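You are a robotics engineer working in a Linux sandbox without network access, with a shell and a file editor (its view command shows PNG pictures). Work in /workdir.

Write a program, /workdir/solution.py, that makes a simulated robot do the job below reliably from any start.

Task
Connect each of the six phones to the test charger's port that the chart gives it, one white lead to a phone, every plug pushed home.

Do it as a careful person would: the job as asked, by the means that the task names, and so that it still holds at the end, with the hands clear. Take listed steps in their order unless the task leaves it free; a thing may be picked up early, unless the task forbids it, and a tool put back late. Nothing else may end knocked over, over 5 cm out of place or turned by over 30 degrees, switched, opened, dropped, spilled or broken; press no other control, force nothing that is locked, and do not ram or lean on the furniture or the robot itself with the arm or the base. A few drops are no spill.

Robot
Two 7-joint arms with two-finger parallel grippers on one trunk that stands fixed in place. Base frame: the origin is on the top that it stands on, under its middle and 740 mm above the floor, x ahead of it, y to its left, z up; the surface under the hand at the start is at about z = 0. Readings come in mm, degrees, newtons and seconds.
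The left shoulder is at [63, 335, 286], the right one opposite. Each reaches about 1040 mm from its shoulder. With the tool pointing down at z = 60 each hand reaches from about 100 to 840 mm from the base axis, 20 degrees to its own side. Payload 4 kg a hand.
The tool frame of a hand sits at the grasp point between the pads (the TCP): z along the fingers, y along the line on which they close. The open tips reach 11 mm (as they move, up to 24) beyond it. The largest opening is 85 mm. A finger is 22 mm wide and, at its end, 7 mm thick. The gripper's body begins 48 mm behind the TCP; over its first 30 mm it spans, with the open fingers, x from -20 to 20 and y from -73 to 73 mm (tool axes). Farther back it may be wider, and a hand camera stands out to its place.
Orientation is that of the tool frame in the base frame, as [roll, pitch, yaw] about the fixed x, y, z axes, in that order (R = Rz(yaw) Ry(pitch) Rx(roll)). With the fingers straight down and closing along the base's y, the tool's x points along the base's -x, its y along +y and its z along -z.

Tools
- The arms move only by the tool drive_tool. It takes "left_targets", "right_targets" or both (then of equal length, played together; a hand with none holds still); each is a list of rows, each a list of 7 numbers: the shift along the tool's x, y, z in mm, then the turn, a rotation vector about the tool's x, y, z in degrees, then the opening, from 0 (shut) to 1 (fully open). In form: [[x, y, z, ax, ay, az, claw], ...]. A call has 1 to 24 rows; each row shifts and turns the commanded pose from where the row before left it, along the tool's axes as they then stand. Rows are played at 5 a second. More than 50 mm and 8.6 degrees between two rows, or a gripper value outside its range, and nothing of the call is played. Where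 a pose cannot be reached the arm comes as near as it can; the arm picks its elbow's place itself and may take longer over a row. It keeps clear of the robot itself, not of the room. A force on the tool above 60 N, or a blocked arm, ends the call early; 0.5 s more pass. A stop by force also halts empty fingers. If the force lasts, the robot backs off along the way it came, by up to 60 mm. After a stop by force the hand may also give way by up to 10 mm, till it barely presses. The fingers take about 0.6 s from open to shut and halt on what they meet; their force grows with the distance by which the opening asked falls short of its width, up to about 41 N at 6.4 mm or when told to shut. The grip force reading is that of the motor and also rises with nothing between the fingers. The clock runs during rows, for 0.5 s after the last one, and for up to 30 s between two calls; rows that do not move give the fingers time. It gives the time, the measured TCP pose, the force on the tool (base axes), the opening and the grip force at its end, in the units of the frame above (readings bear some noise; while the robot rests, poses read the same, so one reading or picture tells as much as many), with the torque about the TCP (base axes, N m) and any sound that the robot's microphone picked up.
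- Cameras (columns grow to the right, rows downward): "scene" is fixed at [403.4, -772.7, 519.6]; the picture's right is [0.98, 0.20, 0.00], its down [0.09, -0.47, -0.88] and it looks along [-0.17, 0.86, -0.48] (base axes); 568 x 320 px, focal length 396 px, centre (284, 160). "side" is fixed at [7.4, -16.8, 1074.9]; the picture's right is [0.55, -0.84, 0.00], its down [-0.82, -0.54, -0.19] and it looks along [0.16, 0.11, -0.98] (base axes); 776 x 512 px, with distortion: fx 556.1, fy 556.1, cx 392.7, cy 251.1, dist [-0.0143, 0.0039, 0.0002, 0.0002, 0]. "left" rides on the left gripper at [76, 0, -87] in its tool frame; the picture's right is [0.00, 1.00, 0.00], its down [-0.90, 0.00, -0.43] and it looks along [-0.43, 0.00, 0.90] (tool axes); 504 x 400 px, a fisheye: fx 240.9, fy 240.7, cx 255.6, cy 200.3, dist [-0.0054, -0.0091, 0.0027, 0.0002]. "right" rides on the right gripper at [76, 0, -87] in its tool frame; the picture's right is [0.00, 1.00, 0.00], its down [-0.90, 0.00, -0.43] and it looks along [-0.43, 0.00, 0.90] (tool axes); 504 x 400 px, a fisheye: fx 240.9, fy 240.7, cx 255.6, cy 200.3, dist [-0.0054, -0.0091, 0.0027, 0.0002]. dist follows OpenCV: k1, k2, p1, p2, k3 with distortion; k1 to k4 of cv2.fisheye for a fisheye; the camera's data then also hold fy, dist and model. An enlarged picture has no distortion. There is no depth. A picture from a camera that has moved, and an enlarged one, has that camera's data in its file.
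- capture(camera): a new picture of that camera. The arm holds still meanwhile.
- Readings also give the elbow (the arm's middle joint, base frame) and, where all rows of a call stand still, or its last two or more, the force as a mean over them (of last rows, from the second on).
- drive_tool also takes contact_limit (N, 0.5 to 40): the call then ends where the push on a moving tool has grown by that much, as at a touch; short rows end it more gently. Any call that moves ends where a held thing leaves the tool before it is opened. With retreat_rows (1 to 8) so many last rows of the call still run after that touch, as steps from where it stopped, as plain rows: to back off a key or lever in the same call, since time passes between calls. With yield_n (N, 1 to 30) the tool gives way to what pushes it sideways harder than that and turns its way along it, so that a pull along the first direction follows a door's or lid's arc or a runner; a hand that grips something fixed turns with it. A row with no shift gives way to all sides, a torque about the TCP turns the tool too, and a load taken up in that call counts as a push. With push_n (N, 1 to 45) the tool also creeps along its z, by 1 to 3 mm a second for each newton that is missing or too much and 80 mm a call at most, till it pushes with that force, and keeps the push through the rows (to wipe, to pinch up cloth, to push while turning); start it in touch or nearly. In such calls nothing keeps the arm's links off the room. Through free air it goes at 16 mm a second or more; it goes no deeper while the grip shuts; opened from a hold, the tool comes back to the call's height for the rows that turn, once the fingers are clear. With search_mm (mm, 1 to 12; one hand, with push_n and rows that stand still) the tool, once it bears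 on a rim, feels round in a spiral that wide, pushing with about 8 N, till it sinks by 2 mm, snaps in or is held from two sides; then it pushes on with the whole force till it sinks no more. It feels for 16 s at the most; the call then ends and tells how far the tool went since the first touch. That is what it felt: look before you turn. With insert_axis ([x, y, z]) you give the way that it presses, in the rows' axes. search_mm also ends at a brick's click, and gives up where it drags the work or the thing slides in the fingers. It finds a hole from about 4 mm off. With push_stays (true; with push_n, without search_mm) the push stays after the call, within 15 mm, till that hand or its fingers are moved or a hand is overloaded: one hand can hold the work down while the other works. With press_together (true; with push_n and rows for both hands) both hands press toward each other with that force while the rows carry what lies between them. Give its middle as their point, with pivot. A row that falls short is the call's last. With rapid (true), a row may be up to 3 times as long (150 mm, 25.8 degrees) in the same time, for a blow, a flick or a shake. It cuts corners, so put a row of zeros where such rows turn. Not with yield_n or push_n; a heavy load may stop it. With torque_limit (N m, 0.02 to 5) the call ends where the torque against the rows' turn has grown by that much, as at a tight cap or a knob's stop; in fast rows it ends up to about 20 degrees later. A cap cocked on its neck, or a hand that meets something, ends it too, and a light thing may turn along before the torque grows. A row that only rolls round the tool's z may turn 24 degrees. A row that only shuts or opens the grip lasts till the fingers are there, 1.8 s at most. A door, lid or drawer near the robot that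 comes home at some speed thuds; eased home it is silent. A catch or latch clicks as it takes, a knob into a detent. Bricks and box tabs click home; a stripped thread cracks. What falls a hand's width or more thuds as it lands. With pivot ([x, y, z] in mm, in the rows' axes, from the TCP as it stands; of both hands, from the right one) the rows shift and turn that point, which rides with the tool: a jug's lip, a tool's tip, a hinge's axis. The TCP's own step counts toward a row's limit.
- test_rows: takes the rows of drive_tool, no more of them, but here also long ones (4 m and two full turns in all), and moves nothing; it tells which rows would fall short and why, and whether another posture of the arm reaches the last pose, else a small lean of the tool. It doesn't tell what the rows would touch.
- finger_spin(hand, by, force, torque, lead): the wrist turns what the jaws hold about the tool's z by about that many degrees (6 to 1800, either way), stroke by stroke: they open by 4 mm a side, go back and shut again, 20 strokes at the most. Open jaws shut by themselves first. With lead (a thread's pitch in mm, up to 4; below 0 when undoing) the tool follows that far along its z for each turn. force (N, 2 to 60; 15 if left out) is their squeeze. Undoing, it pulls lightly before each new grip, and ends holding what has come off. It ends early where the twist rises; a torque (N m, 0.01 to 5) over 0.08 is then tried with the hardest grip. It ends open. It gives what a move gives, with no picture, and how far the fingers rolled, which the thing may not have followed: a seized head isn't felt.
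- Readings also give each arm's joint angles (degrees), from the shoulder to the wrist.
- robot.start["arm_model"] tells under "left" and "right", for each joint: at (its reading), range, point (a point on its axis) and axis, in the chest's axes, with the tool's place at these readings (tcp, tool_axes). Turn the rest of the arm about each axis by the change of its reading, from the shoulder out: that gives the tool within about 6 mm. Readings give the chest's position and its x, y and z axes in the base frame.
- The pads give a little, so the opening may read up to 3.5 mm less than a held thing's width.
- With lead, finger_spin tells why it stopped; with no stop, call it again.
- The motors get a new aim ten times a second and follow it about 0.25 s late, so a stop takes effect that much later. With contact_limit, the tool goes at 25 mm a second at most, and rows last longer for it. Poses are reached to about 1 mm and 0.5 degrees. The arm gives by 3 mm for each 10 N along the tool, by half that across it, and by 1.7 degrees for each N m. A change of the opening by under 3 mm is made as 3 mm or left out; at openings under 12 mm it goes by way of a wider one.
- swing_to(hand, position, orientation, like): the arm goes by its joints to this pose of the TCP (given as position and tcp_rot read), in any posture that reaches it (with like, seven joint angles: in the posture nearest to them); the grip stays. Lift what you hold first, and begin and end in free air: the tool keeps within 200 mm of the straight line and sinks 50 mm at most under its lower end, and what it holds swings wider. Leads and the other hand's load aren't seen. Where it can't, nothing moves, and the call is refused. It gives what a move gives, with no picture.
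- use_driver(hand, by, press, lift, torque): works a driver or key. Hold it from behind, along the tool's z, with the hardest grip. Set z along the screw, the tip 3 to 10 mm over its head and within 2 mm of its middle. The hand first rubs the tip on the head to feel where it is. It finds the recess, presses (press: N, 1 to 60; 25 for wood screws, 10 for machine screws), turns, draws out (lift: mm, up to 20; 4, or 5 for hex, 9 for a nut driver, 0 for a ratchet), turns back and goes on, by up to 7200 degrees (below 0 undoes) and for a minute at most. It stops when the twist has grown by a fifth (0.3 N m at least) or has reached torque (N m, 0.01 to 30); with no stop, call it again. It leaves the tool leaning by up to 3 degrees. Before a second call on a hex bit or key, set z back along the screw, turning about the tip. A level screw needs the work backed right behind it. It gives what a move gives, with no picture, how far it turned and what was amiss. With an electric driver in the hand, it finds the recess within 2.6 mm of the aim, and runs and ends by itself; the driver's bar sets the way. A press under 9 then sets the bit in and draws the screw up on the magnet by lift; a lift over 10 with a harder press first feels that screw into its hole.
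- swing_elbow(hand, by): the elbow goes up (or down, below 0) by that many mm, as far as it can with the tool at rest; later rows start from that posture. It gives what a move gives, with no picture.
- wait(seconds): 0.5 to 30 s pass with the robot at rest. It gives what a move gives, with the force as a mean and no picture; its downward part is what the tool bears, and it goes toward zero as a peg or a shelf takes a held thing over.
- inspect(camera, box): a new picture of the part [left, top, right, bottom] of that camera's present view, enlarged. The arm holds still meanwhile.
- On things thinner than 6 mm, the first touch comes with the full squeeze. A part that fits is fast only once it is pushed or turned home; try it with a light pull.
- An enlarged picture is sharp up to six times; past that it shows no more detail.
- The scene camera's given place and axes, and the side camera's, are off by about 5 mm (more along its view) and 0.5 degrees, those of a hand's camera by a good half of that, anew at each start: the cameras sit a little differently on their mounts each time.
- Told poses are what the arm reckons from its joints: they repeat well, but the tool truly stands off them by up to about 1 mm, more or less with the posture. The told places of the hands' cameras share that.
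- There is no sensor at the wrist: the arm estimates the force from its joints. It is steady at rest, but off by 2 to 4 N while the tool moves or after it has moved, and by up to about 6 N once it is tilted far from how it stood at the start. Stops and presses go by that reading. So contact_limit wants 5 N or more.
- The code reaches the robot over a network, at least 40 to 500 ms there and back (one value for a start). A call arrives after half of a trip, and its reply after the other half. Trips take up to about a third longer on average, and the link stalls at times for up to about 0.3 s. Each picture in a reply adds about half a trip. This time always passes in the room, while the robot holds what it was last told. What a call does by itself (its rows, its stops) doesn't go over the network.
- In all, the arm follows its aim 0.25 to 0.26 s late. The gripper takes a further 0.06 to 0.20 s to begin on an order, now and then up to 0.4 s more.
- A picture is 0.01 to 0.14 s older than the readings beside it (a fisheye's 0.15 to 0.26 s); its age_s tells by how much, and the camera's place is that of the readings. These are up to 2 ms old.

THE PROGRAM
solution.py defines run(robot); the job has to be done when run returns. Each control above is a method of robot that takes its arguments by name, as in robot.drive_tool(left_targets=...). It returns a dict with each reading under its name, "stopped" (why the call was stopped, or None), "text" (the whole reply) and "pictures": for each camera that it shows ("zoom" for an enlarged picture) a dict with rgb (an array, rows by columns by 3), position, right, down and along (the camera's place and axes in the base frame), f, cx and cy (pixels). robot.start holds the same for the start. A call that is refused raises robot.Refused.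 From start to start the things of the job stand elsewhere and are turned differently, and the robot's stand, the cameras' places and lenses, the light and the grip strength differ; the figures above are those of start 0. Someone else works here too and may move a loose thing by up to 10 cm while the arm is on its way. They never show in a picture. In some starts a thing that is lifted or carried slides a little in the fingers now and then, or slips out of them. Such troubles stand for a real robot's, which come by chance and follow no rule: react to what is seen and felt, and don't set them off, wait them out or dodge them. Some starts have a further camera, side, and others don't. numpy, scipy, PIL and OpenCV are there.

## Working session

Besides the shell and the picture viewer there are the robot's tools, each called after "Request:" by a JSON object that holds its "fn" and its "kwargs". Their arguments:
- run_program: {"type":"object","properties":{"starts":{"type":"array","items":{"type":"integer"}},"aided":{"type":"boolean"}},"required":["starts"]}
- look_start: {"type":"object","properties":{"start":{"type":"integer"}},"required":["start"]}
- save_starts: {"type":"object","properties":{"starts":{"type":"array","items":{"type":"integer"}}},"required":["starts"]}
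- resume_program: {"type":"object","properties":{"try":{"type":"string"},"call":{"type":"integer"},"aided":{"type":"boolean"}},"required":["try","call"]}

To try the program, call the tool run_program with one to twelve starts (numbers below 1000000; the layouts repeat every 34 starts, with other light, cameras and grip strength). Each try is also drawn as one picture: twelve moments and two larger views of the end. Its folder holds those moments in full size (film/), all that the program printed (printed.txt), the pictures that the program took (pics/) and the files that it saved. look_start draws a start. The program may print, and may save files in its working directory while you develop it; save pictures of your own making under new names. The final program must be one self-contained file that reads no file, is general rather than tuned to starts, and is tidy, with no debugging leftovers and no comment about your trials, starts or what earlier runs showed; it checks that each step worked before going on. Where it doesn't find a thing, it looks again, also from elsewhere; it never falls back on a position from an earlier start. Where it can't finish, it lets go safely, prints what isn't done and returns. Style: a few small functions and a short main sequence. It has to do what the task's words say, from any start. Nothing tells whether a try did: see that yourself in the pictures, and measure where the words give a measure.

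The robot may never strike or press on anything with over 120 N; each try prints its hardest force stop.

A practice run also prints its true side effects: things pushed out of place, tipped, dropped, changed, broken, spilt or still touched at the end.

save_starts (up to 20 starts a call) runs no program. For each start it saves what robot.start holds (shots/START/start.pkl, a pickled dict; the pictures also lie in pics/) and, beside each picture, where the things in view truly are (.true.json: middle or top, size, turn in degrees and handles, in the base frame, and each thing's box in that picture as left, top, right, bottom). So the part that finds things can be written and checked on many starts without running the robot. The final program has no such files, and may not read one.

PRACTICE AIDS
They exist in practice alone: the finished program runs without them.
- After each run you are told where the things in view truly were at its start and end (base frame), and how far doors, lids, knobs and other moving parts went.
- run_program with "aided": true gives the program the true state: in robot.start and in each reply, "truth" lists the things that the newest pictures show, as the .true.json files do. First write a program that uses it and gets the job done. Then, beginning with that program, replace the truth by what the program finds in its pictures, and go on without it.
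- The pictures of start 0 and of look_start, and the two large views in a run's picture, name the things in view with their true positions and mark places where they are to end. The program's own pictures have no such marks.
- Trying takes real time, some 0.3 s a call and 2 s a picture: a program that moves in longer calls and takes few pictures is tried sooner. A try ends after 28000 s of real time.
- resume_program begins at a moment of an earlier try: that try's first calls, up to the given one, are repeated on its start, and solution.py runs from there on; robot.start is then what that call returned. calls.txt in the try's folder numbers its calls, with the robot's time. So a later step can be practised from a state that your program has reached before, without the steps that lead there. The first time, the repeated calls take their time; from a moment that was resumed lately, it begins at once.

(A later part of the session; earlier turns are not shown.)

```bash
cd /workdir && cat src/30_arm.py src/40_robot.py
```

```text
# ---------------------------------------------------------------- postures

UPPER_ARM, FOREARM, HAND = 421, 314.5, 309.5
SHOULDER = {LEFT: np.array([60, 335, 286]), RIGHT: np.array([60, -335, 286])}
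SENSE = {LEFT: np.array([-1, 1, 1, 1, 1, 1, 1]), RIGHT: np.array([1, 1, -1, 1, -1, 1, -1])}
JOINT_LIMITS = np.array([175, 126, 175, 145, 175, 117, 175])
JOINT_MARGINS = np.array([10, 10, 10, 2, 10, 6, 10])
# Balls (x, y, z, radius) in the tool frame that enclose the wrist, the hand and its camera.
HAND_BALLS = np.array([[0, 0, -255, 47], [0, 0, -200, 47], [0, 0, -150, 47], [0, 0, -105, 45], [-30, 0, -100, 27],
                       [50, 0, -98, 27], [78, 0, -98, 27], [0, 45, -68, 20], [0, -45, -68, 20], [0, 0, -25, 22],
                       [0, 12, 5, 12], [0, -12, 5, 12]])


def chain(side, joints):
    """For postures in rows: the joints' places and axes, and the tool's place and axes."""
    place, axes = np.tile(SHOULDER[side], (len(joints), 1)), np.tile(np.eye(3), (len(joints), 1, 1))
    places, hinges = [], []
    for joint, length in enumerate((0, 0, UPPER_ARM, 0, FOREARM, 0, HAND)):
        hinge = np.eye(3)[2 - joint % 2] * SENSE[side][joint]
        places.append(place)
        hinges.append(axes @ hinge)
        axes = axes @ Rotation.from_rotvec(joints[:, joint, None] * hinge, degrees=True).as_matrix()
        place = place + length * axes[:, :, 2]
    return np.stack(places, 1), np.stack(hinges, 1), place, axes * [-1, -1, 1]


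def postures(side, goal):
    """Joint angles that put the tool at a pose, for all the places of the elbow."""
    wrist = goal[:3, 3] - HAND * goal[:3, 2] - SHOULDER[side]
    reach = np.linalg.norm(wrist)
    if not UPPER_ARM - FOREARM < reach < UPPER_ARM + FOREARM:
        return np.zeros((0, 7))
    along = (UPPER_ARM ** 2 + reach ** 2 - FOREARM ** 2) / (2 * reach)
    up = np.cross(np.cross(wrist, [0, 0, 1]), wrist)
    up *= np.sqrt(UPPER_ARM ** 2 - along ** 2) / np.linalg.norm(up)
    swivels = Rotation.from_rotvec(np.outer(np.arange(-88, 90, 5), wrist / reach), degrees=True)
    upper = (wrist * along / reach + swivels.apply(up)) / UPPER_ARM
    lower = (wrist - upper * UPPER_ARM) / FOREARM
    bend = np.arccos(upper[0] @ lower[0])
    hinge = np.cross(upper, lower) / np.sin(bend)
    frames = [Rotation.from_matrix(np.stack([np.cross(hinge, link), hinge, link], -1)) for link in (upper, lower)]
    last = frames[1].inv() * Rotation.from_matrix(goal[:3, :3] * [-1, -1, 1])
    angles = np.degrees(np.c_[frames[0].as_euler("ZYZ"), np.full(len(upper), bend), last.as_euler("ZYZ")])
    for first in (0, 4):
        flipped = angles.copy()
        flipped[:, first:first + 3] = angles[:, first:first + 3] * [1, -1, 1] + [180, 0, 180]
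        angles = np.vstack([angles, flipped])
    angles = (angles * SENSE[side] + 180) % 360 - 180
    return angles[(abs(angles) < JOINT_LIMITS - JOINT_MARGINS).all(1)]


def follow(side, joints, goal):
    """Where postures come to when the tool takes a short step to a pose, moving the joints least."""
    for _ in range(3):
        places, hinges, place, axes = chain(side, joints)
        error = np.c_[goal[:3, 3] - place, 1000 * Rotation.from_matrix(goal[:3, :3] @ axes.swapaxes(1, 2)).as_rotvec()]
        rates = np.concatenate([np.cross(hinges, place[:, None] - places), 1000 * hinges], 2)
        change = rates @ np.linalg.solve(rates.swapaxes(1, 2) @ rates + 10 * np.eye(6), error[..., None])
        joints = joints + np.degrees(change[..., 0])
    return joints, (np.linalg.norm(error, axis=1) < 3) & (abs(joints) < JOINT_LIMITS - JOINT_MARGINS).all(1)


def balls(side, joints):
    """For postures in rows, the middles of balls that enclose the arm; and their radii."""
    places, _, place, axes = chain(side, joints)
    links = [places[:, a] + (places[:, b] - places[:, a]) * part for a, b in ((0, 3), (3, 4)) for part in np.arange(2, 9) / 8]
    hand = place[:, None] + HAND_BALLS[:, :3] @ axes.swapaxes(1, 2)
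    return np.concatenate([np.stack(links, 1), hand], 1), np.r_[np.full(len(links), 52), HAND_BALLS[:, 3]]


def base(side):
    return np.linspace(SHOULDER[side] * [1, 1, 0], SHOULDER[side], 6)


def furniture(phones, ports):
    """Boxes (lowest corner, highest corner) that the arms have to keep out of."""
    (x, y), far = phones[:2], 3000
    return np.array([
        [[-far, -far, -far], [far, far, -20]],  # table
        [[-far, y + 475, -far], [far, far, far]],  # left wall
        [[-far, -far, -far], [-190, far, far]],  # behind the robot
        [[x + 270, -far, -far], [far, far, far]],  # front wall
        [[x + 80, y - 280, 0], [far, y + 280, 150]], [[x + 150, y - 280, 0], [far, y + 280, 275]],  # chart
        [[x + 20, -far, 0], [far, y - 280, 130]],  # bottles and cards
        [[x - 6, y - 235, 0], [x + 6, y + 235, PHONE_TOP]], [[x - 18, y - 245, 0], [x + 18, y + 245, 45]],  # rack
        [[-100, -28, 0], [85, 28, 75]], [[-100, -30, 0], [10, 30, 1100]],  # the camera's pole
        *([port - [35, 31, CHARGER_TOP], port + [35, 31, 0]] for port in ports)])


class Planner:
    """Finds ways for an arm that keep it out of boxes, and away from the other arm's balls (x, y, z, radius)."""

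    def __init__(self, side, joints, boxes, others):
        self.side, self.joints, self.boxes, self.others = side, joints, boxes, others

    def gaps(self, joints):
        middles, radii = balls(self.side, joints)
        outside = np.maximum(self.boxes[:, 0] - middles[:, :, None], middles[:, :, None] - self.boxes[:, 1])
        apart = np.linalg.norm(middles[:, :, None] - self.others[:, :3], axis=3) - self.others[:, 3]
        trunk = np.concatenate([middles[:, :4], np.tile(base(self.side), (len(joints), 1, 1))], 1)
        own = np.linalg.norm(middles[:, -12:, None] - trunk[:, None], axis=3).min(2) - 50 - radii[-12:]
        return np.c_[own, np.linalg.norm(np.maximum(outside, 0), axis=3).min(2) - radii, apart.min(2) - radii]

    def starts(self, goals):
        """Postures for the first goal from which the tool can go straight on through the rest, and their costs."""
        starts = ends = postures(self.side, goals[0])
        costs = np.zeros(len(starts))
        for step in steps(goals[0], goals):
            if not len(starts):
                break
            ends, reached = follow(self.side, ends, step)
            gaps = self.gaps(ends)[:, :-8]  # the hands themselves may meet
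            costs = np.maximum(costs, crowding(gaps) + 2 * np.maximum(abs(ends) - JOINT_LIMITS + 25, 0).sum(1))
            starts, ends, costs = (part[reached & (gaps.min(1) > 0)] for part in (starts, ends, costs))
        return starts, costs

    def swing_costs(self, vias, ends):
        """The costs of swings by the joints through one posture to another, for those in rows."""
        here, there = chain(self.side, self.joints[None])[2], chain(self.side, ends)[2]
        costs = 0
        for part in np.linspace(0.05, 0.95, 19):
            between = vias + (self.joints - vias) * max(1 - 2 * part, 0) + (ends - vias) * max(2 * part - 1, 0)
            tools = chain(self.side, between)[2]
            astray = np.linalg.norm(tools - here - (there - here) * part, axis=1)
            sunk = np.maximum(np.minimum(here, there) - tools, 0)[:, 2]
            costs += (crowding(self.gaps(between)) + (astray / 40) ** 2 + (sunk / 15) ** 2) / 8
        return costs + (abs(vias - self.joints).max(1) + abs(ends - vias).max(1)) / 5

    def route(self, goals, rank):
        """Postures to swing through to the first goal, by the best way or one of a lower rank; or none."""
        ends, costs = self.starts(goals)
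        if not len(ends):
            return []
        costs += abs(ends[:, 0:6:2]).sum(1) / 4 - chain(self.side, ends)[0][:, 3, 2] / 5
        end = ends[np.argsort(costs + np.minimum(self.swing_costs((self.joints + ends) / 2, ends), 200))[3 * rank % len(ends)]]
        detours = np.random.default_rng(rank).normal(size=(150, 7)) * np.linspace(0, 40, 150)[:, None]
        vias = np.clip((self.joints + end) / 2 + detours, 3 - JOINT_LIMITS, JOINT_LIMITS - 3)
        best = np.argmin(self.swing_costs(vias, end[None]) + 15 * detours.any(1))
        if best or rank:
            return self.stages(self.joints, vias[best]) + self.stages(vias[best], end)
        return self.stages(self.joints, end)

    def stages(self, start, end):
        """Cuts a swing into parts, each of which keeps the tool near a straight line."""
        tools = chain(self.side, np.linspace(start, end, 13))[2]
        astray = np.linalg.norm(tools - np.linspace(tools[0], tools[-1], 13), axis=1).max()
        if astray < 160 and tools[:, 2].min() > tools[[0, -1], 2].min() - 35:
            return [end]
        return self.stages(start, (start + end) / 2) + self.stages((start + end) / 2, end)


def crowding(gaps):
    return 60 * np.exp(-gaps / 20).sum(1)


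def obstacle(side, joints):
    """Balls (x, y, z, radius) that enclose an arm and its base."""
    middles, radii = balls(side, joints[None])
    return np.c_[np.vstack([middles[0], base(side)]), np.r_[radii, [48] * 6]]


def within_reach(side, goal):
    """The goal, with the hand leaning out from the shoulder if it is far away."""
    wrist = goal[:3, 3] - HAND * goal[:3, 2] - SHOULDER[side]
    bearing, lean = np.degrees(np.arctan2(wrist[1], wrist[0])), np.clip((np.linalg.norm(wrist) - 600) / 5, 0, 30)
    return shift(*goal[:3, 3]) @ turn("ZYZ", bearing, -lean, -bearing) @ shift(*-goal[:3, 3]) @ goal


# ---------------------------------------------------------------- the robot

PARKED = {LEFT: pose(520, 335, 520, 0, 45), RIGHT: pose(420, -335, 420, 0, 20)}


class Trouble(Exception):
    """A step did not work."""


class Bench:
    """The robot, its newest readings, and what it has found on the bench."""

    def __init__(self, robot):
        self.robot, self.readings = robot, robot.start
        self.left, self.right = Arm(self, LEFT), Arm(self, RIGHT)
        self.phones = np.array([400, max(self.left.tool[1, 3] - 380, 0), 0])  # as near as the walls can be
        self.charger = self.pairs = None
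        self.plugged = [0] * 6  # for each port, how many plugs of its lead are home
        self.missed = []  # where the fingers have failed to get a plug

    def call(self, control, may_stop=False, **arguments):
        reply = getattr(self.robot, control)(**arguments)
        if "left_position" in reply:
            self.readings = reply
        if reply["stopped"] and not may_stop:
            raise Trouble(reply["stopped"])
        return reply

    def drive(self, paths, **options):
        """Plays paths of equal length, given by arm."""
        rows = {f"{arm.side}_targets": arm.rows(path) for arm, path in paths.items()}
        for first in range(0, max(map(len, paths.values())), 24):
            reply = self.call("drive_tool", **{key: part[first:first + 24] for key, part in rows.items()}, **options)
        return reply

    def port(self, number):
        x, y, yaw = self.charger
        return shift(x, y, CHARGER_TOP) @ turn("Z", yaw) @ shift(y=PORTS[number])

    def phone(self, port):
        x, y, yaw = self.phones
        return shift(x, y, PHONE_TOP) @ turn("Z", yaw) @ shift(y=PHONES[self.pairs[port]])

    def boxes(self):
        ports = [] if self.charger is None else [self.port(number)[:3, 3] for number in range(6)]
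        return furniture(self.phones, ports)


class Arm:
    """An arm with its hand and camera."""

    def __init__(self, bench, side):
        self.bench, self.side, self.claw = bench, side, 1.0
        camera = np.eye(4)
        camera[:3] = np.column_stack([bench.readings["pictures"][side][key] for key in ("right", "down", "along", "position")])
        self.mount = np.linalg.solve(self.tool, camera)

    def read(self, name):
        return np.array(self.bench.readings[f"{self.side}_{name}"])

    @property
    def tool(self):
        return shift(*self.read("position")) @ turn("xyz", *self.read("tcp_rot"))

    @property
    def holds(self):
        return self.claw == 0 and self.read("opening") > 5

    def rows(self, path):
        moves = [np.linalg.solve(start, end) for start, end in zip([self.tool] + path, path)]
        return [[*move[:3, 3].tolist(), *Rotation.from_matrix(move[:3, :3]).as_rotvec(degrees=True).tolist(), self.claw]
                for move in moves]

    def drive(self, *goals, stride=40, **options):
        return self.bench.drive({self: steps(self.tool, goals, stride)}, **options)

    def set_claw(self, claw):
        self.claw = claw
        self.bench.drive({self: [self.tool] * 2})

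    @property
    def other(self):
        return self.bench.left if self.side == RIGHT else self.bench.right

    def planner(self):
        others = obstacle(self.other.side, self.other.read("joint angles"))
        return Planner(self.side, self.read("joint angles"), self.bench.boxes(), others)

    def swing(self, *goals):
        """Goes to the first goal, in a posture from which the rest can be reached in straight lines."""
        if self.tool[2, 3] < 80:
            self.drive(above(self.tool, 80))
        for rank in range(5):
            route = self.planner().route(goals, rank)
            if not route:
                break
            _, _, places, axes = chain(self.side, np.array(route))
            places[-1], axes[-1] = goals[0][:3, 3], goals[0][:3, :3]
            try:
                for place, angles, joints in zip(places, Rotation.from_matrix(axes).as_euler("xyz", degrees=True), route):
                    self.bench.call("swing_to", hand=self.side, position=place.tolist(), orientation=angles.tolist(),
                                    like=joints.tolist())
                return
            except self.bench.robot.Refused:
                continue
        raise Trouble(f"the {self.side} arm has no way to {goals[0][:3, 3].round()}")

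    def park(self):
        if not np.allclose(self.tool, PARKED[self.side], atol=5):
            self.swing(PARKED[self.side])

    def look(self, box=None):
        reply = self.bench.call("inspect", camera=self.side, box=box) if box else self.bench.call("capture", camera=self.side)
        return View(reply["pictures"]["zoom" if box else self.side], self.tool @ self.mount)
```

```bash
cd /workdir && cat src/50_job.py
```

```text
# ---------------------------------------------------------------- finding the way about

LANE = 265  # the x of the free strip before the charger, where the hands meet
DEPOT = [235, 40, 90]  # where a lead is laid down for the right hand: x, y and the turn of its plug


def survey(bench):
    """Finds the phones, the charger, and which phone the chart gives each port."""
    bench.left.park()
    y = 100
    for other in (100, 0, 200, 250, 50):
        bench.right.swing(pose(330, y, 300, 180, -42))
        view = bench.right.look()
        phones, phones_fit, colours = find_phones(view)
        chart_fit, chart = find_chart(view, phones)
        charger, charger_fit = find_charger(view, phones - [100, 0, 0])
        note("survey", phones, phones_fit, chart_fit, charger, charger_fit)
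        middle = min(phones[1], 250)
        if abs(middle - y) < 60 and phones_fit > 1.3 and chart_fit > 0.6 and charger_fit > 1.1:
            bench.phones, bench.charger = phones, charger
            bench.pairs = bench.pairs or list(pair_up(chart, colours))
            return
        y = middle if abs(middle - y) >= 60 else other
    raise Trouble("the phones, the chart and the charger were not all found")


def lookouts(bench):
    """Arms and poses from which the table is searched for leads."""
    left, right, y = bench.left, bench.right, bench.phones[1]
    return [(right, pose(230, y - 190, 220, -90)), (right, pose(230, min(y + 190, 260), 220, 90)),
            (left, pose(280, y + 190, 260, 0)), (right, pose(260, min(y, 200), 260, 0)),
            (right, pose(330, -150, 260, -90, 10)), (left, pose(300, y + 130, 260, -90, -25))]


def calibrate(arm):
    """Corrects the place of a hand's camera, by a look at its shut fingers over the bare table."""
    arm.swing(next(spot for owner, spot in lookouts(arm.bench) if owner is arm))
    arm.set_claw(0)
    error, fit = camera_error(arm.look([196, 195, 316, 315]), arm.tool)
    note("calibrate", arm.side, error, fit)
    if fit > 3:
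        arm.mount = shift(*error) @ arm.mount


def loose_plugs(bench, view, reach):
    """The plugs on the table near the middle of a view, as rows of x, y, the turn of the tip, and a rank.

    A finished cord bows to the left, away from the free sockets, if the phone gets the plug that lay to the left of
    its twin.  Such plugs have the lowest rank; plugs that the fingers have missed before have the highest.
    """
    x, y = view.position[:2]
    ranges = (max(x - reach, 20), min(x + reach, bench.phones[0] + 30)), (y - reach, y + reach)
    plugs = find_plugs(view, shift(z=4), ranges)
    for plug in plugs:
        twin = (shift(*plug[:2]) @ turn("Z", plug[2]) @ [0, -42, 0, 1])[:2]
        plug[3] = 2 * sum(np.linalg.norm(plug[:2] - missed) < 15 for missed in bench.missed)
        plug[3] += not any(alike(other, [*twin, plug[2]], 8, 12) for other in plugs)
    return plugs


def alike(plug, other, distance, angle):
    return np.linalg.norm(plug[:2] - other[:2]) < distance and abs((plug[2] - other[2] + 180) % 360 - 180) < angle


def search(arm, spot, reach=300):
    """The loose plugs that a hand sees from a pose."""
    arm.other.park()
    arm.set_claw(1)
    arm.swing(spot)
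    plugs = loose_plugs(arm.bench, arm.look(), reach)
    note("plugs", arm.side, plugs)
    arm.bench.left.park()
    return plugs


# ---------------------------------------------------------------- taking a lead from the table

WIDE, THICK = 13, 8  # a plug's body
AJAR = 0.38  # an opening that leaves some room on either side of a plug


def grasp(arm, *widths):
    """Shuts the fingers.  Unless they meet one of these widths, they open again and the hand backs off."""
    arm.set_claw(0)
    note("closed", arm.side, arm.read("opening"))
    if any(-1.1 < arm.read("opening") - width < 0.7 for width in widths):
        return True
    arm.set_claw(AJAR)
    arm.drive(arm.tool @ shift(z=-60))
    return False


def lift_path(arm, plug, ahead=14, flip=0, tilt=0, skew=0):
    """Down to a plug and up with it.  The grip lies ahead of its middle; flip and skew turn the hand, tilt leans it."""
    grip = (shift(*plug[:2]) @ pose(0, 0, 0, plug[2] + 180) @ shift(-ahead) @ turn("ZY", flip + skew, tilt)
            @ shift(11 * np.sign(tilt), 0, -24.3))
    inward = np.clip([LANE, SHOULDER[arm.side][1] * 0.4 + 115] - grip[:2, 3], -120, 120)
    return [above(grip, 60), grip, above(grip, 100), within_reach(arm.side, shift(*inward, 380) @ grip)]


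def lay_path(arm, style):
    """Down with a hanging lead, so that its cord trails behind its plug, and up again."""
    down = above(lift_path(arm, DEPOT, *style[:3])[1], 2 if style else 22)
    return [within_reach(arm.side, shift(0, -200, 390) @ down), shift(0, -50, 40) @ down, down, above(down, 100)]


def easiest(arm, plugs, styles):
    """The plug and the style of grip with the lowest rank that leave the arm most room, or None."""
    planner = arm.planner()
    ways = [(min(planner.starts(lift_path(arm, plug, *style))[1], default=np.inf) + np.abs(style[2:]).sum()
             + 500 * plug[3], plug, style) for style in styles for plug in plugs]
    cost, *way = min(ways, key=lambda way: way[0], default=[np.inf])
    return way if cost < np.inf else None


def pick(arm, plug, style):
    """Lifts a lead clear of the table by a plug.  The fingers land where the table is bare, and slide up to it."""
    arm.set_claw(AJAR)
    arm.swing(*lift_path(arm, plug, *style))
    view = arm.look()
    near = [other for other in loose_plugs(arm.bench, view, 150) if alike(other, plug, 15, 25)]
    note("pick", plug, near, style, *([run_up(view, near[0])] if near else []))
    arm.bench.missed.append(plug[:2])
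    if not near:
        raise Trouble("the plug is no longer there")
    _, grip, *lift = lift_path(arm, near[0], *style)
    landing = grip if style else shift(*run_up(view, near[0])) @ grip
    arm.claw = AJAR if style else 0.26
    arm.drive(above(landing, 15))
    arm.drive(landing, grip, stride=8)
    if not grasp(arm, WIDE, THICK):
        raise Trouble("the fingers did not get the plug")
    arm.bench.missed.pop()
    arm.drive(*lift)


def lay_down(arm, style=()):
    arm.other.park()
    path = lay_path(arm, style)
    arm.swing(*path)
    arm.drive(*path[1:-1])
    arm.set_claw(AJAR)
    arm.drive(path[-1])


def fetch(bench, plugs):
    """Brings a lead that the right hand cannot take as it lies to where it can."""
    for arm in (bench.left, bench.right):
        arm.other.park()
        styles = [(*style, skew) for style in grid([0], [0, 180], [0, 20, -20, 35, -35])
                  if len(arm.planner().starts(lay_path(arm, tuple(style)))[0]) for skew in (0, 35, -35)]
        if way := easiest(arm, plugs, styles):
            pick(arm, *way)
            return lay_down(arm, way[1])
    raise Trouble("no lead was found within reach")


def take_lead(bench, port):
    """Leaves a lead hanging from the right hand, which holds one plug across its front."""
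    right, plugs = bench.right, []
    for count, (arm, spot) in enumerate(lookouts(bench), 1):
        plugs += search(arm, spot)
        way = easiest(right, plugs, [()])
        if way and way[0][3] == 0 or count >= 3 and any(plug[3] < 2 for plug in plugs):
            break
    if not way or way[0][3] >= 4:
        fetch(bench, plugs)
        way = easiest(right, search(right, pose(DEPOT[0], DEPOT[1] + 70, 160, -90), 90), [()])
    if not way:
        raise Trouble("the lead did not come to lie within reach")
    pick(right, *way)


# ---------------------------------------------------------------- from hand to hand

BEHIND = 23  # how far behind a plug's middle the left hand takes it
SEATED = 12  # how high a plug's middle stands over its socket when it is home
FINGERS = [196, 160, 316, 280]  # the part of a hand camera's picture that shows what lies between the fingers


def seated(arm, socket, yaw):
    """The pose in which the left hand has its plug home in a socket."""
    return socket @ pose(0, 0, SEATED + BEHIND, yaw if arm.read("opening") > 10.5 else -90)


def take_over(bench, plug, *then):
    """The left hand takes the plug that the right hand holds, from behind; the cord slips in between its fingers."""
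    left, right = bench.left, bench.right
    left.swing(plug @ shift(25, 0, -70 - BEHIND), plug @ shift(z=-BEHIND), *then)
    left.set_claw(0.42)
    seen, fit = locate_plug([left.look(FINGERS), right.look(FINGERS)], plug, (9, 10, 9))
    note("held by right", (np.linalg.inv(plug) @ seen)[:3, 3], fit)
    if fit > 0.3:
        plug = seen
    left.drive(*[plug @ shift(x, 0, z - BEHIND) for x, z in ((25, -70), (25, -20), (12, -6), (0, 0))], stride=20)
    if not grasp(left, WIDE, THICK):
        raise Trouble("the left hand did not get the plug")
    right.set_claw(AJAR)


def pass_first_plug(bench, port):
    right = bench.right
    give = pose(LANE, 160, 455, 90, 60) @ shift(-14, 0, -20)
    if not np.allclose(right.tool, give, atol=5):
        bench.left.park()
        right.swing(give, give @ shift(z=-90))
    take_over(bench, right.tool @ shift(14, 0, 20) @ turn("YZ", -90, 180))
    right.drive(give @ shift(z=-90))


def catch_second_plug(bench, port):
    """Lets the lead hang from the left hand, turns it till its lower plug is square, and takes that with the right."""
    left, right = bench.left, bench.right
    home = seated(left, bench.phone(port), 0)
    spot = np.array([LANE, min(bench.phone(port)[1, 3], bench.port(port)[1, 3]) - 40, 125])
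    grip = pose(*spot, 90, 90) @ shift(-14, 0, -15)
    looks = [grip @ shift(45, 60, -60), grip @ shift(10, 0, -55)]
    yaw = 0
    for _ in range(3):
        right.swing(pose(LANE + 60, min(spot[1], 160) - 200, 260, 90, 90), *looks, grip, grip @ shift(z=-180))
        hang = shift(*spot) @ turn("Z", yaw) @ shift(*-home[:3, 3]) @ home @ shift(40, 0, -345)
        left.swing(within_reach(LEFT, hang), shift(-60, 0, 60) @ home, above(home, 30), home)
        right.claw, views = 1, []
        for look, settling in zip(looks, (4, 0.5)):
            right.drive(look)
            bench.call("wait", seconds=settling)
            views.append(right.look([156, 120, 356, 320]))
        plug, twist, fit = locate_hanging(views, pose(*spot + [0, 5, 0], 0))
        note("hanging at", plug[:3, 3] - spot, twist, fit)
        if fit > 0.4 and abs(twist) < 30:
            right.claw = AJAR
            right.drive(*[shift(*plug[:3, 3] - spot) @ grip @ shift(z=z) for z in (-45, 0)], stride=20)
            if grasp(right, THICK):
                return
        yaw = (yaw - twist + 90) % 180 - 90
        right.drive(looks[1] @ shift(z=-60))
    raise Trouble("the hanging plug was not caught")


def pass_second_plug(bench, port):
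    right = bench.right
    home = bench.port(port) @ pose(0, 0, SEATED + BEHIND, 180)
    take_over(bench, pose(*(right.tool @ [14, 0, 15, 1])[:3], 180), above(home, 70), home)
    right.drive(right.tool @ shift(z=-180))


# ---------------------------------------------------------------- plugging in

TIP = 7  # the length of a plug's tip


def touch(arm, home):
    """Lowers the plug till it bears on something; returns how high over home the hand then is."""
    arm.drive(above(home, TIP - 6), contact_limit=6, may_stop=True)
    return arm.tool[2, 3] - home[2, 3]


def aim(arm, socket, yaw):
    """The pose that puts the held plug home, from a look at both, and a touch beside the socket for the plug's length."""
    arm.drive(above(seated(arm, socket, yaw), 30))
    view, tool = arm.look([214, 178, 298, 262]), arm.tool
    socket, fit = find_socket(view, socket, 12)
    note("socket", socket[:3, 3], fit)
    if fit < 0.6:
        raise Trouble("the socket was not seen")

    def home(depth):
        held, fit = find_held(view, tool, depth, arm.read("opening") > 10.5)
        note("held", depth, held[0, 3], np.degrees(held[0, 2]), fit)
        return seated(arm, socket, yaw) @ shift(z=BEHIND) @ np.linalg.inv(held)

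    beside = socket @ shift(y=-15) @ np.linalg.inv(socket) @ home(BEHIND)
    arm.drive(above(beside, TIP + 8))
    return home(BEHIND + touch(arm, beside) - TIP)


def plug_in(arm, socket, yaw):
    """Pushes the left hand's plug home, and lets go of it."""
    home = aim(arm, socket, yaw)
    arm.drive(above(arm.tool, 2), shift(*12 * socket[:3, 1]) @ above(home, TIP + 2), stride=10)  # brushes cords aside
    for error in (0, 1.5, -1.5, 3, -3):
        there = shift(*error * socket[:3, 0]) @ home
        arm.drive(above(arm.tool, max(home[2, 3] + TIP + 2 - arm.tool[2, 3], 0)), above(there, TIP + 2), stride=10)
        height = touch(arm, there)
        note("touch", error, (np.linalg.inv(home) @ arm.tool)[:3, 3])
        if height < TIP - 0.7:
            break
    for force in (14, 20, 26, 32, 38) if height < TIP - 0.7 else ():
        reply = arm.bench.drive({arm: [arm.tool] * 4}, push_n=force, may_stop=True)
        note("pushed", force, (np.linalg.inv(home) @ arm.tool)[:3, 3], "snap" in reply["text"], reply["stopped"])
        if "snap" in reply["text"]:
            return home
    snap(arm)
    arm.drive(above(home, 30))
    raise Trouble("the plug did not go home")


def let_go(arm, home):
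    arm.set_claw(AJAR)
    arm.drive(above(home, 30), within_reach(LEFT, above(home, 120)))


def plug_phone(bench, port):
    left = bench.left
    left.drive(shift(-60, 0, 60) @ seated(left, bench.phone(port), 0))
    home = plug_in(left, bench.phone(port), 0)
    bench.plugged[port] = 1
    let_go(left, home)


def plug_charger(bench, port):
    left = bench.left
    left.drive(above(seated(left, bench.port(port), 180), 70))
    charger, fit = find_charger(left.look(), bench.charger)
    note("charger", charger, fit)
    if fit > 1.2 and not alike(charger, bench.charger, 12, 5):
        bench.charger = charger
        left.drive(above(seated(left, bench.port(port), 180), 70))
    home = plug_in(left, bench.port(port), 180)
    bench.plugged[port] = 2
    let_go(left, home)
    overview(bench)


# ---------------------------------------------------------------- the job

def start_over(bench, port):
    """Lays down a lead that is in no socket yet, and looks at the bench anew."""
    left, right = bench.left, bench.right
    if left.holds and right.holds:
        left.drive(within_reach(LEFT, shift(*right.tool[:3, 3] + [40, 0, 345] - left.tool[:3, 3]) @ left.tool))
        right.set_claw(AJAR)
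        right.drive(right.tool @ shift(z=-180))
    for arm in (left, right):
        if arm.holds:
            lay_down(arm)
    survey(bench)


def regain_second_plug(bench, port):
    raise Trouble("the second plug was lost")


def next_step(bench, port):
    """The step that follows from what the hands hold."""
    left, right = bench.left.holds, bench.right.holds
    if bench.plugged[port]:
        return plug_charger if left else pass_second_plug if right else regain_second_plug
    if left:
        return plug_phone if right else catch_second_plug
    return pass_first_plug if right else take_lead


def connect(bench, port):
    failed = []
    while bench.plugged[port] < 2:
        step = next_step(bench, port)
        if not bench.plugged[port] and failed[-3:] == [step] * 3 and step is not take_lead:
            step = start_over
            failed.append(step)
        try:
            step(bench, port)
        except (Trouble, bench.robot.Refused) as trouble:
            print(f"Port {port + 1}: {trouble}")
            note("TROUBLE", port + 1, step.__name__, trouble)
            failed.append(step)
            if len(failed) > 12 or step is regain_second_plug:
                raise


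def run(robot):
    bench = Bench(robot)
    survey(bench)
    calibrate(bench.left)
    calibrate(bench.right)
    note(save_state(bench, 0))
    for port in sorted(range(6), key=lambda port: -min(bench.port(port)[1, 3], bench.phone(port)[1, 3])):
        connect(bench, port)
    bench.left.park()
    bench.right.park()
    note("ALL DONE")
```

```bash
cd /workdir && cat fp.py fake.py fake_eyes.py dev_tail.py build.py allfake.sh lg.sh
```

```text
RIM = np.vstack([grid([-4, 4], [-4, -1.5, 1.5, 4], [0]), grid([-1.5, 1.5], [-6.5, 6.5], [0]), grid([-3.5, 3.5], [-6, 6], [0])])


def unit(vectors):
    return vectors / np.linalg.norm(vectors, axis=-1, keepdims=True)


def plug_edges(eyes):
    """For eyes in a plug's frame: points on its edges, the way out across each, and how many of their faces show."""
    across = unit(np.cross(eyes, [0, 0, 1]))[:, None] * [[1], [-1]]
    corners = np.sign(across) * [2.2, 4.7, 0] + 1.8 * across
    lines = [corners + [0, 0, z] for z in range(-11, 12, 3)]
    lines += [radius * across + [0, 0, z] for z, radius in ((-16, 2.6), (-18.5, 2.3), (-22, 1.75))]
    points, outs, faces = [*lines], [across] * len(lines), [np.ones((len(eyes), 2 * len(lines)))]
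    sides = unit(np.sign(RIM) * (abs(RIM) > [3, 5, 0]))
    for end in np.array([[0, 0, -1], [0, 0, 1]]):
        rays = eyes[:, None] - RIM - 12 * end
        out = unit(np.cross(rays, np.cross(sides, end)))
        points.append(eyes[:, None] - rays)
        outs.append(out * np.sign((out * (sides + end)).sum(2, keepdims=True)))
        faces.append(1 * (rays @ end > 0) + ((rays * sides).sum(2) > 0))
    return np.hstack(points), np.hstack(outs), np.hstack(faces)


def plug_fit(view, places, axes, step):
    """How well a picture shows a plug's edges, give or take a step, for many poses of it."""
    points, outs, faces = plug_edges(((view.position - places)[:, None] @ axes)[:, 0])
    inner, outer = (view.sample(view.soft, places[:, None] + (points + side * outs) @ axes.swapaxes(1, 2)) for side in (-step, step))
    change = inner - outer
    whiter = np.tanh(change @ [1.1, 0.1, -0.9] / 0.1) * (faces == 1)
    strength = np.tanh(np.linalg.norm(change, axis=2) / 0.2) * (faces > 0)
    return (whiter.sum(1) / (faces == 1).sum(1) + strength.sum(1) / (faces > 0).sum(1)) / 2


def locate_plug(views, guess, spans, count=3000):
    """The pose of a plug within spans (shifts, then turns) of a guess, and how well it fits."""
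    random, spans = np.random.default_rng(0), np.array(spans)
    trials = random.uniform(-spans, spans, (count, 6))
    for step, kept in zip(np.geomspace(2.5, 0.35, 12), np.geomspace(200, 10, 12).astype(int)):
        places = trials[:, :3] @ guess[:3, :3].T + guess[:3, 3]
        axes = guess[:3, :3] @ Rotation.from_euler("ZYX", trials[:, :2:-1], degrees=True).as_matrix()
        fits = np.mean([plug_fit(view, places, axes, step) for view in views], 0)
        best = np.argsort(-fits)[:kept]
        first, second, third = trials[random.choice(best, (3, 1000))]
        stray = random.normal(size=(1000, 6)) * step * [0.4, 0.4, 0.4, 1.5, 1.5, 3] + (second - third) * random.uniform(0, 0.7, (1000, 1)) ** 2
        trials = np.vstack([trials[best], np.clip(first + stray, -spans, spans)])
    return guess @ shift(*trials[0, :3]) @ turn("ZYX", *trials[0, :2:-1]), fits.max()
"""kinematic rehearsal of the real program: python3 fake.py layouts..."""
import sys,glob,pickle,time,traceback
exec(''.join(open(f).read() for f in sorted(glob.glob('/workdir/src/*.py'))))
import warnings;warnings.simplefilter('ignore')
np.set_printoptions(precision=0,suppress=True,linewidth=200)
D=pickle.load(open('/workdir/v/lay.pkl','rb'));V='-v' in sys.argv
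def note(*a): pass
snap=overview=note
O={LEFT:RIGHT,RIGHT:LEFT}
def who(): return '/'.join(f.name for f in traceback.extract_stack() if f.name not in('<module>','run','connect','call','drive','swing','who','swing_to','drive_tool','check','main','attempt','go','park'))
class Fake:
    class Refused(Exception): pass
    def __init__(s,i):
        s.i=i;s.start=pickle.load(open(f'/workdir/shots/{i}/start.pkl','rb'));s.ph,s.ch,P=D[i];s.plugs=[np.array(p) for p in P]
        s.q={h:np.array(s.start[h+'_joint angles']) for h in O};s.T={h:shift(*s.start[h+'_position'])@turn('xyz',*s.start[h+'_tcp_rot']) for h in O};s.op={h:85 for h in O};s.t=0;s.worst=[]
        s.boxes=furniture(s.ph,[(shift(*s.ch[:2],35)@turn('Z',s.ch[2])@shift(y=p))[:3,3] for p in PORTS]);s.fetches=0
    def rep(s,**k):
        r=dict(stopped=None,text='heard: snap',clock=s.t)
        for h in O: r.update({h+'_position':s.T[h][:3,3],h+'_tcp_rot':Rotation.from_matrix(s.T[h][:3,:3]).as_euler('xyz',degrees=True),h+'_joint angles':s.q[h],h+'_opening':s.op[h],h+'_contact_force':[0,0,0]})
        return {**r,**k}
    def check(s,h,Q,kind,extra=''):
        m,r=balls(h,np.array(Q));g=np.linalg.norm(np.maximum(np.maximum(s.boxes[:,0]-m[:,:,None],m[:,:,None]-s.boxes[:,1]),0),axis=3)-r[:,None]
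        o=obstacle(O[h],s.q[O[h]]);a=(np.linalg.norm(m[:,:,None]-o[:,:3],axis=3)-o[:,3]).min(2)-r
        if kind=='rows': a=a[:,:-8];g=g[:,:-3]
        k=np.unravel_index(g.argmin(),g.shape);bad=g.min()<(15 if kind=='swing' else 3) or a.min()<10 or extra
        if bad or V and kind=='swing': print(f'  {s.i} {who()} {h[0]} {kind} room {g.min():.0f} (box{k[2]} ball{k[1]} at{k[0]}) arm {a.min():.0f} {extra}',s.T[h][:3,3],Q[-1])
    def swing_to(s,hand,position,orientation,like):
        q=np.array(like);Q=s.q[hand]+(q-s.q[hand])*np.linspace(0,1,21)[:,None];pp=chain(hand,Q)[2]
        dev=np.linalg.norm(pp-np.linspace(pp[0],pp[-1],21),axis=1).max();sink=min(pp[0,2],pp[-1,2])-pp[:,2].min()
        s.t+=abs(q-s.q[hand]).max()/20+.8;s.T[hand]=shift(*position)@turn('xyz',*orientation)
        s.check(hand,Q[1:],'swing',f'dev {dev:.0f} sink {sink:.0f}' if dev>195 or sink>48 else '');s.q[hand]=q;return s.rep()
    def drive_tool(s,**k):
        for h in O:
            rows=k.get(h+'_targets')
            if not rows: continue
            Q=[];ok=True
            for r in rows:
                M=shift(*r[:3]);M[:3,:3]=Rotation.from_rotvec(r[3:6],degrees=True).as_matrix();s.T[h]=s.T[h]@M
                q,g=follow(h,s.q[h][None],s.T[h]);s.q[h]=q[0];Q.append(q[0]);ok&=g[0]
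                was=s.op[h];s.op[h]=r[6]*85 or (0 if was==85 or was==0 else 8 if h==RIGHT and abs(s.T[h][2,2])<.1 else 13)
                if s.T[h][2,3]<48 and abs(s.T[h][2,2])>.5:
                    p=s.T[h][:2,3]
                    if was>20 and r[6]==0:
                        for _ in range(2):
                            if s.plugs: s.plugs.pop(int(np.argmin([np.linalg.norm(o[:2]-p) for o in s.plugs])))
                    elif 5<was<20 and r[6]>0: s.plugs+=[np.array([p[0],p[1],90+np.random.uniform(-40,40),1])]*2;s.fetches+=1
            s.t+=len(rows)*.2+.5
            if 'push_n' in k: s.T[h][2,3]-=5
            if 'contact_limit' in k: s.touches=getattr(s,'touches',0)+1;s.T[h][2,3]+=6 if s.touches%2 else 4.7
            s.check(h,Q,'rows','' if ok else 'LIMIT')
        return s.rep()
    def capture(s,camera,box=None):
        T=s.T[camera];return dict(stopped=None,pictures={n:dict(rgb=np.zeros((4,4,3),np.uint8),position=(T@[76,0,-87,1])[:3],right=T[:3,1],down=T[:3,:3]@[-.9,0,-.43],along=T[:3,:3]@[-.43,0,.9]) for n in(camera,'zoom')})
    inspect=capture
    def wait(s,seconds): s.t+=seconds;return s.rep()
exec(open('/workdir/fake_eyes.py').read())
for i in [int(a) for a in sys.argv[1:] if a.isdigit()]:
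    F=Fake(i);t=time.time();n=len(F.plugs)
    try: run(F)
    except Trouble as e: print('  ',i,'TROUBLE',e,[f.name for f in traceback.extract_tb(e.__traceback__)][2:],[p[:3] for p in F.plugs])
    if V or '-t' in sys.argv: print(i,F.ph,F.ch,n,'T',round(F.t),'cpu',round(time.time()-t),'fetches',F.fetches)
camera_error=lambda v,t:(np.zeros(3),5)
find_phones=lambda v:(F.ph,2,None)
find_chart=lambda v,p:(1,None)
find_charger=lambda v,g,*a:(F.ch,2)
pair_up=lambda a,b:[1,0,3,2,5,4]
find_socket=lambda v,s,span:(s,1)
def find_plugs(view,plane,ranges,turns=None,width=13):
    if turns: return [np.array([0,0,0,1.])]
    if not F.plugs: F.plugs=[np.array([235.,40,90,1])]*2
    return [p.copy() for p in F.plugs if all(lo<x<hi for x,(lo,hi) in zip(p,ranges))]
locate_plug=lambda v,p,s:(p,1)
find_held=lambda v,t,d,w:(shift(z=d),1)
save_state=lambda *a:0
locate_hanging=lambda v,p:(p,0,1)
run_up=lambda v,p:np.zeros(3)


# ---- dev only
import traceback, pickle, time, os
np.set_printoptions(precision=1, suppress=True, linewidth=200)
LOG = open('log.txt', 'w', buffering=1); CLOCK = [0, 0]; T0 = time.time(); REC = []
def fmt(a):
    if isinstance(a, (float, np.floating)): return f'{a:.2f}'
    if isinstance(a, np.ndarray): return '[' + ' '.join(f'{v:.1f}' if abs(v) > 1.5 else f'{v:.2f}' for v in a.ravel()) + ']'
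    if isinstance(a, (list, tuple)): return '(' + ' '.join(map(fmt, a)) + ')'
    return str(a)
def note(*a): LOG.write(f'{CLOCK[1]:3d} {CLOCK[0]:5.0f} ' + ' '.join(map(fmt, a)) + '\n')
def snap(arm):
    if SNAPS: arm.look([206, 180, 306, 280])
def overview(bench):
    if SNAPS and 'side' in bench.robot.start['pictures']: bench.robot.capture(camera='side')
class Proxy:
    def __init__(s, r): s.r = r; s.start = r.start; s.Refused = r.Refused
    def __getattr__(s, name):
        def f(**k):
            CLOCK[1] += 1
            try: r = getattr(s.r, name)(**k)
            except s.Refused as e:
                note('  REFUSED', name, str(e)[:60], *([np.array(REC[-1][k['hand']+'_joint angles']) if REC and 'left_position' in REC[-1] else '', np.array(k['like']), np.array(k['position'])] if 'like' in k else [])); CLOCK[1] -= 1; raise
            CLOCK[0] = r.get('clock', CLOCK[0])
            REC.append(dict(n=CLOCK[1], name=name, args=k, real=time.time() - T0, **{a: b for a, b in r.items() if a not in ('pictures', 'arm_model')}))
            heard = [l for l in r['text'].split('\n') if 'heard' in l]
            if r['stopped'] and not ('contact_limit' in k or 'push_n' in k) or heard: note('  !', name, r['stopped'] if 'push_n' not in k else '', *heard)
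            if name == 'swing_to':
                d = abs(np.array(r[k['hand'] + '_joint angles']) - k['like']).max()
                if d > 30: note('  swing off like', d, np.array(k['like']), np.array(r[k['hand'] + '_joint angles']))
            if CLOCK[1] % 10 == 0: pickle.dump(REC, open('rec.pkl', 'wb'))
            return r
        return f
def save_state(bench, tag):
    pickle.dump(dict(phones=bench.phones, charger=bench.charger, pairs=bench.pairs, mounts=(bench.left.mount, bench.right.mount)), open('state.pkl', 'wb'))
def resumed(robot, path, claws=(0, 0)):
    st = pickle.load(open(path, 'rb'))
    robot.start = dict(robot.start, pictures=pickle.load(open('/workdir/shots/0/start.pkl', 'rb'))['pictures'])
    b = Bench(robot); b.phones, b.charger, b.pairs = st['phones'], st['charger'], st['pairs']
    b.left.mount, b.right.mount = st['mounts']; b.left.claw, b.right.claw = claws
    return b
_run = run
def run(robot):
    p = Proxy(robot)
    try: (DEV or _run)(p)
    except Exception: note(traceback.format_exc(limit=-4))
    note('END real', time.time() - T0); pickle.dump(REC, open('rec.pkl', 'wb'))
import sys,glob,re
code=''.join(open(f).read() for f in sorted(glob.glob('/workdir/src/*.py')))
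if sys.argv[1]=='final':
    code=''.join(l for l in code.splitlines(True) if not re.match(r'\s*(note|snap|overview)\(',l))
else:
    code+=f'\nSNAPS={"nosnap" not in sys.argv};DEV=None\n'+open('/workdir/dev_tail.py').read()
    for a in sys.argv[2:]:
        if a.endswith('.py'): code+=open(a).read()
compile(code,'s','exec');open('/workdir/solution.py','w').write(code);print(len(code.splitlines()),'lines')
cd /workdir; export OMP_NUM_THREADS=1 OPENBLAS_NUM_THREADS=1
timeout 3000 python3 fake.py $(seq 0 16) $1 > v/f1.txt 2>&1 & timeout 3000 python3 fake.py $(seq 17 33) $1 > v/f2.txt 2>&1; wait
cat v/f1.txt v/f2.txt > v/f.txt
# lg.sh run [first_line] : compact log
grep -v -E "^    |^  File|Traceback|^$" /workdir/runs/$1/log.txt | tail -n +${2:-1} | sed 's/it sank and bears again, or is held from two sides/sank/; s/; the commanded pose is now the measured one//; s/stopped in row/row/; s/<run_path>.//; s/drive_tool //' | cut -c1-${3:-150}
```

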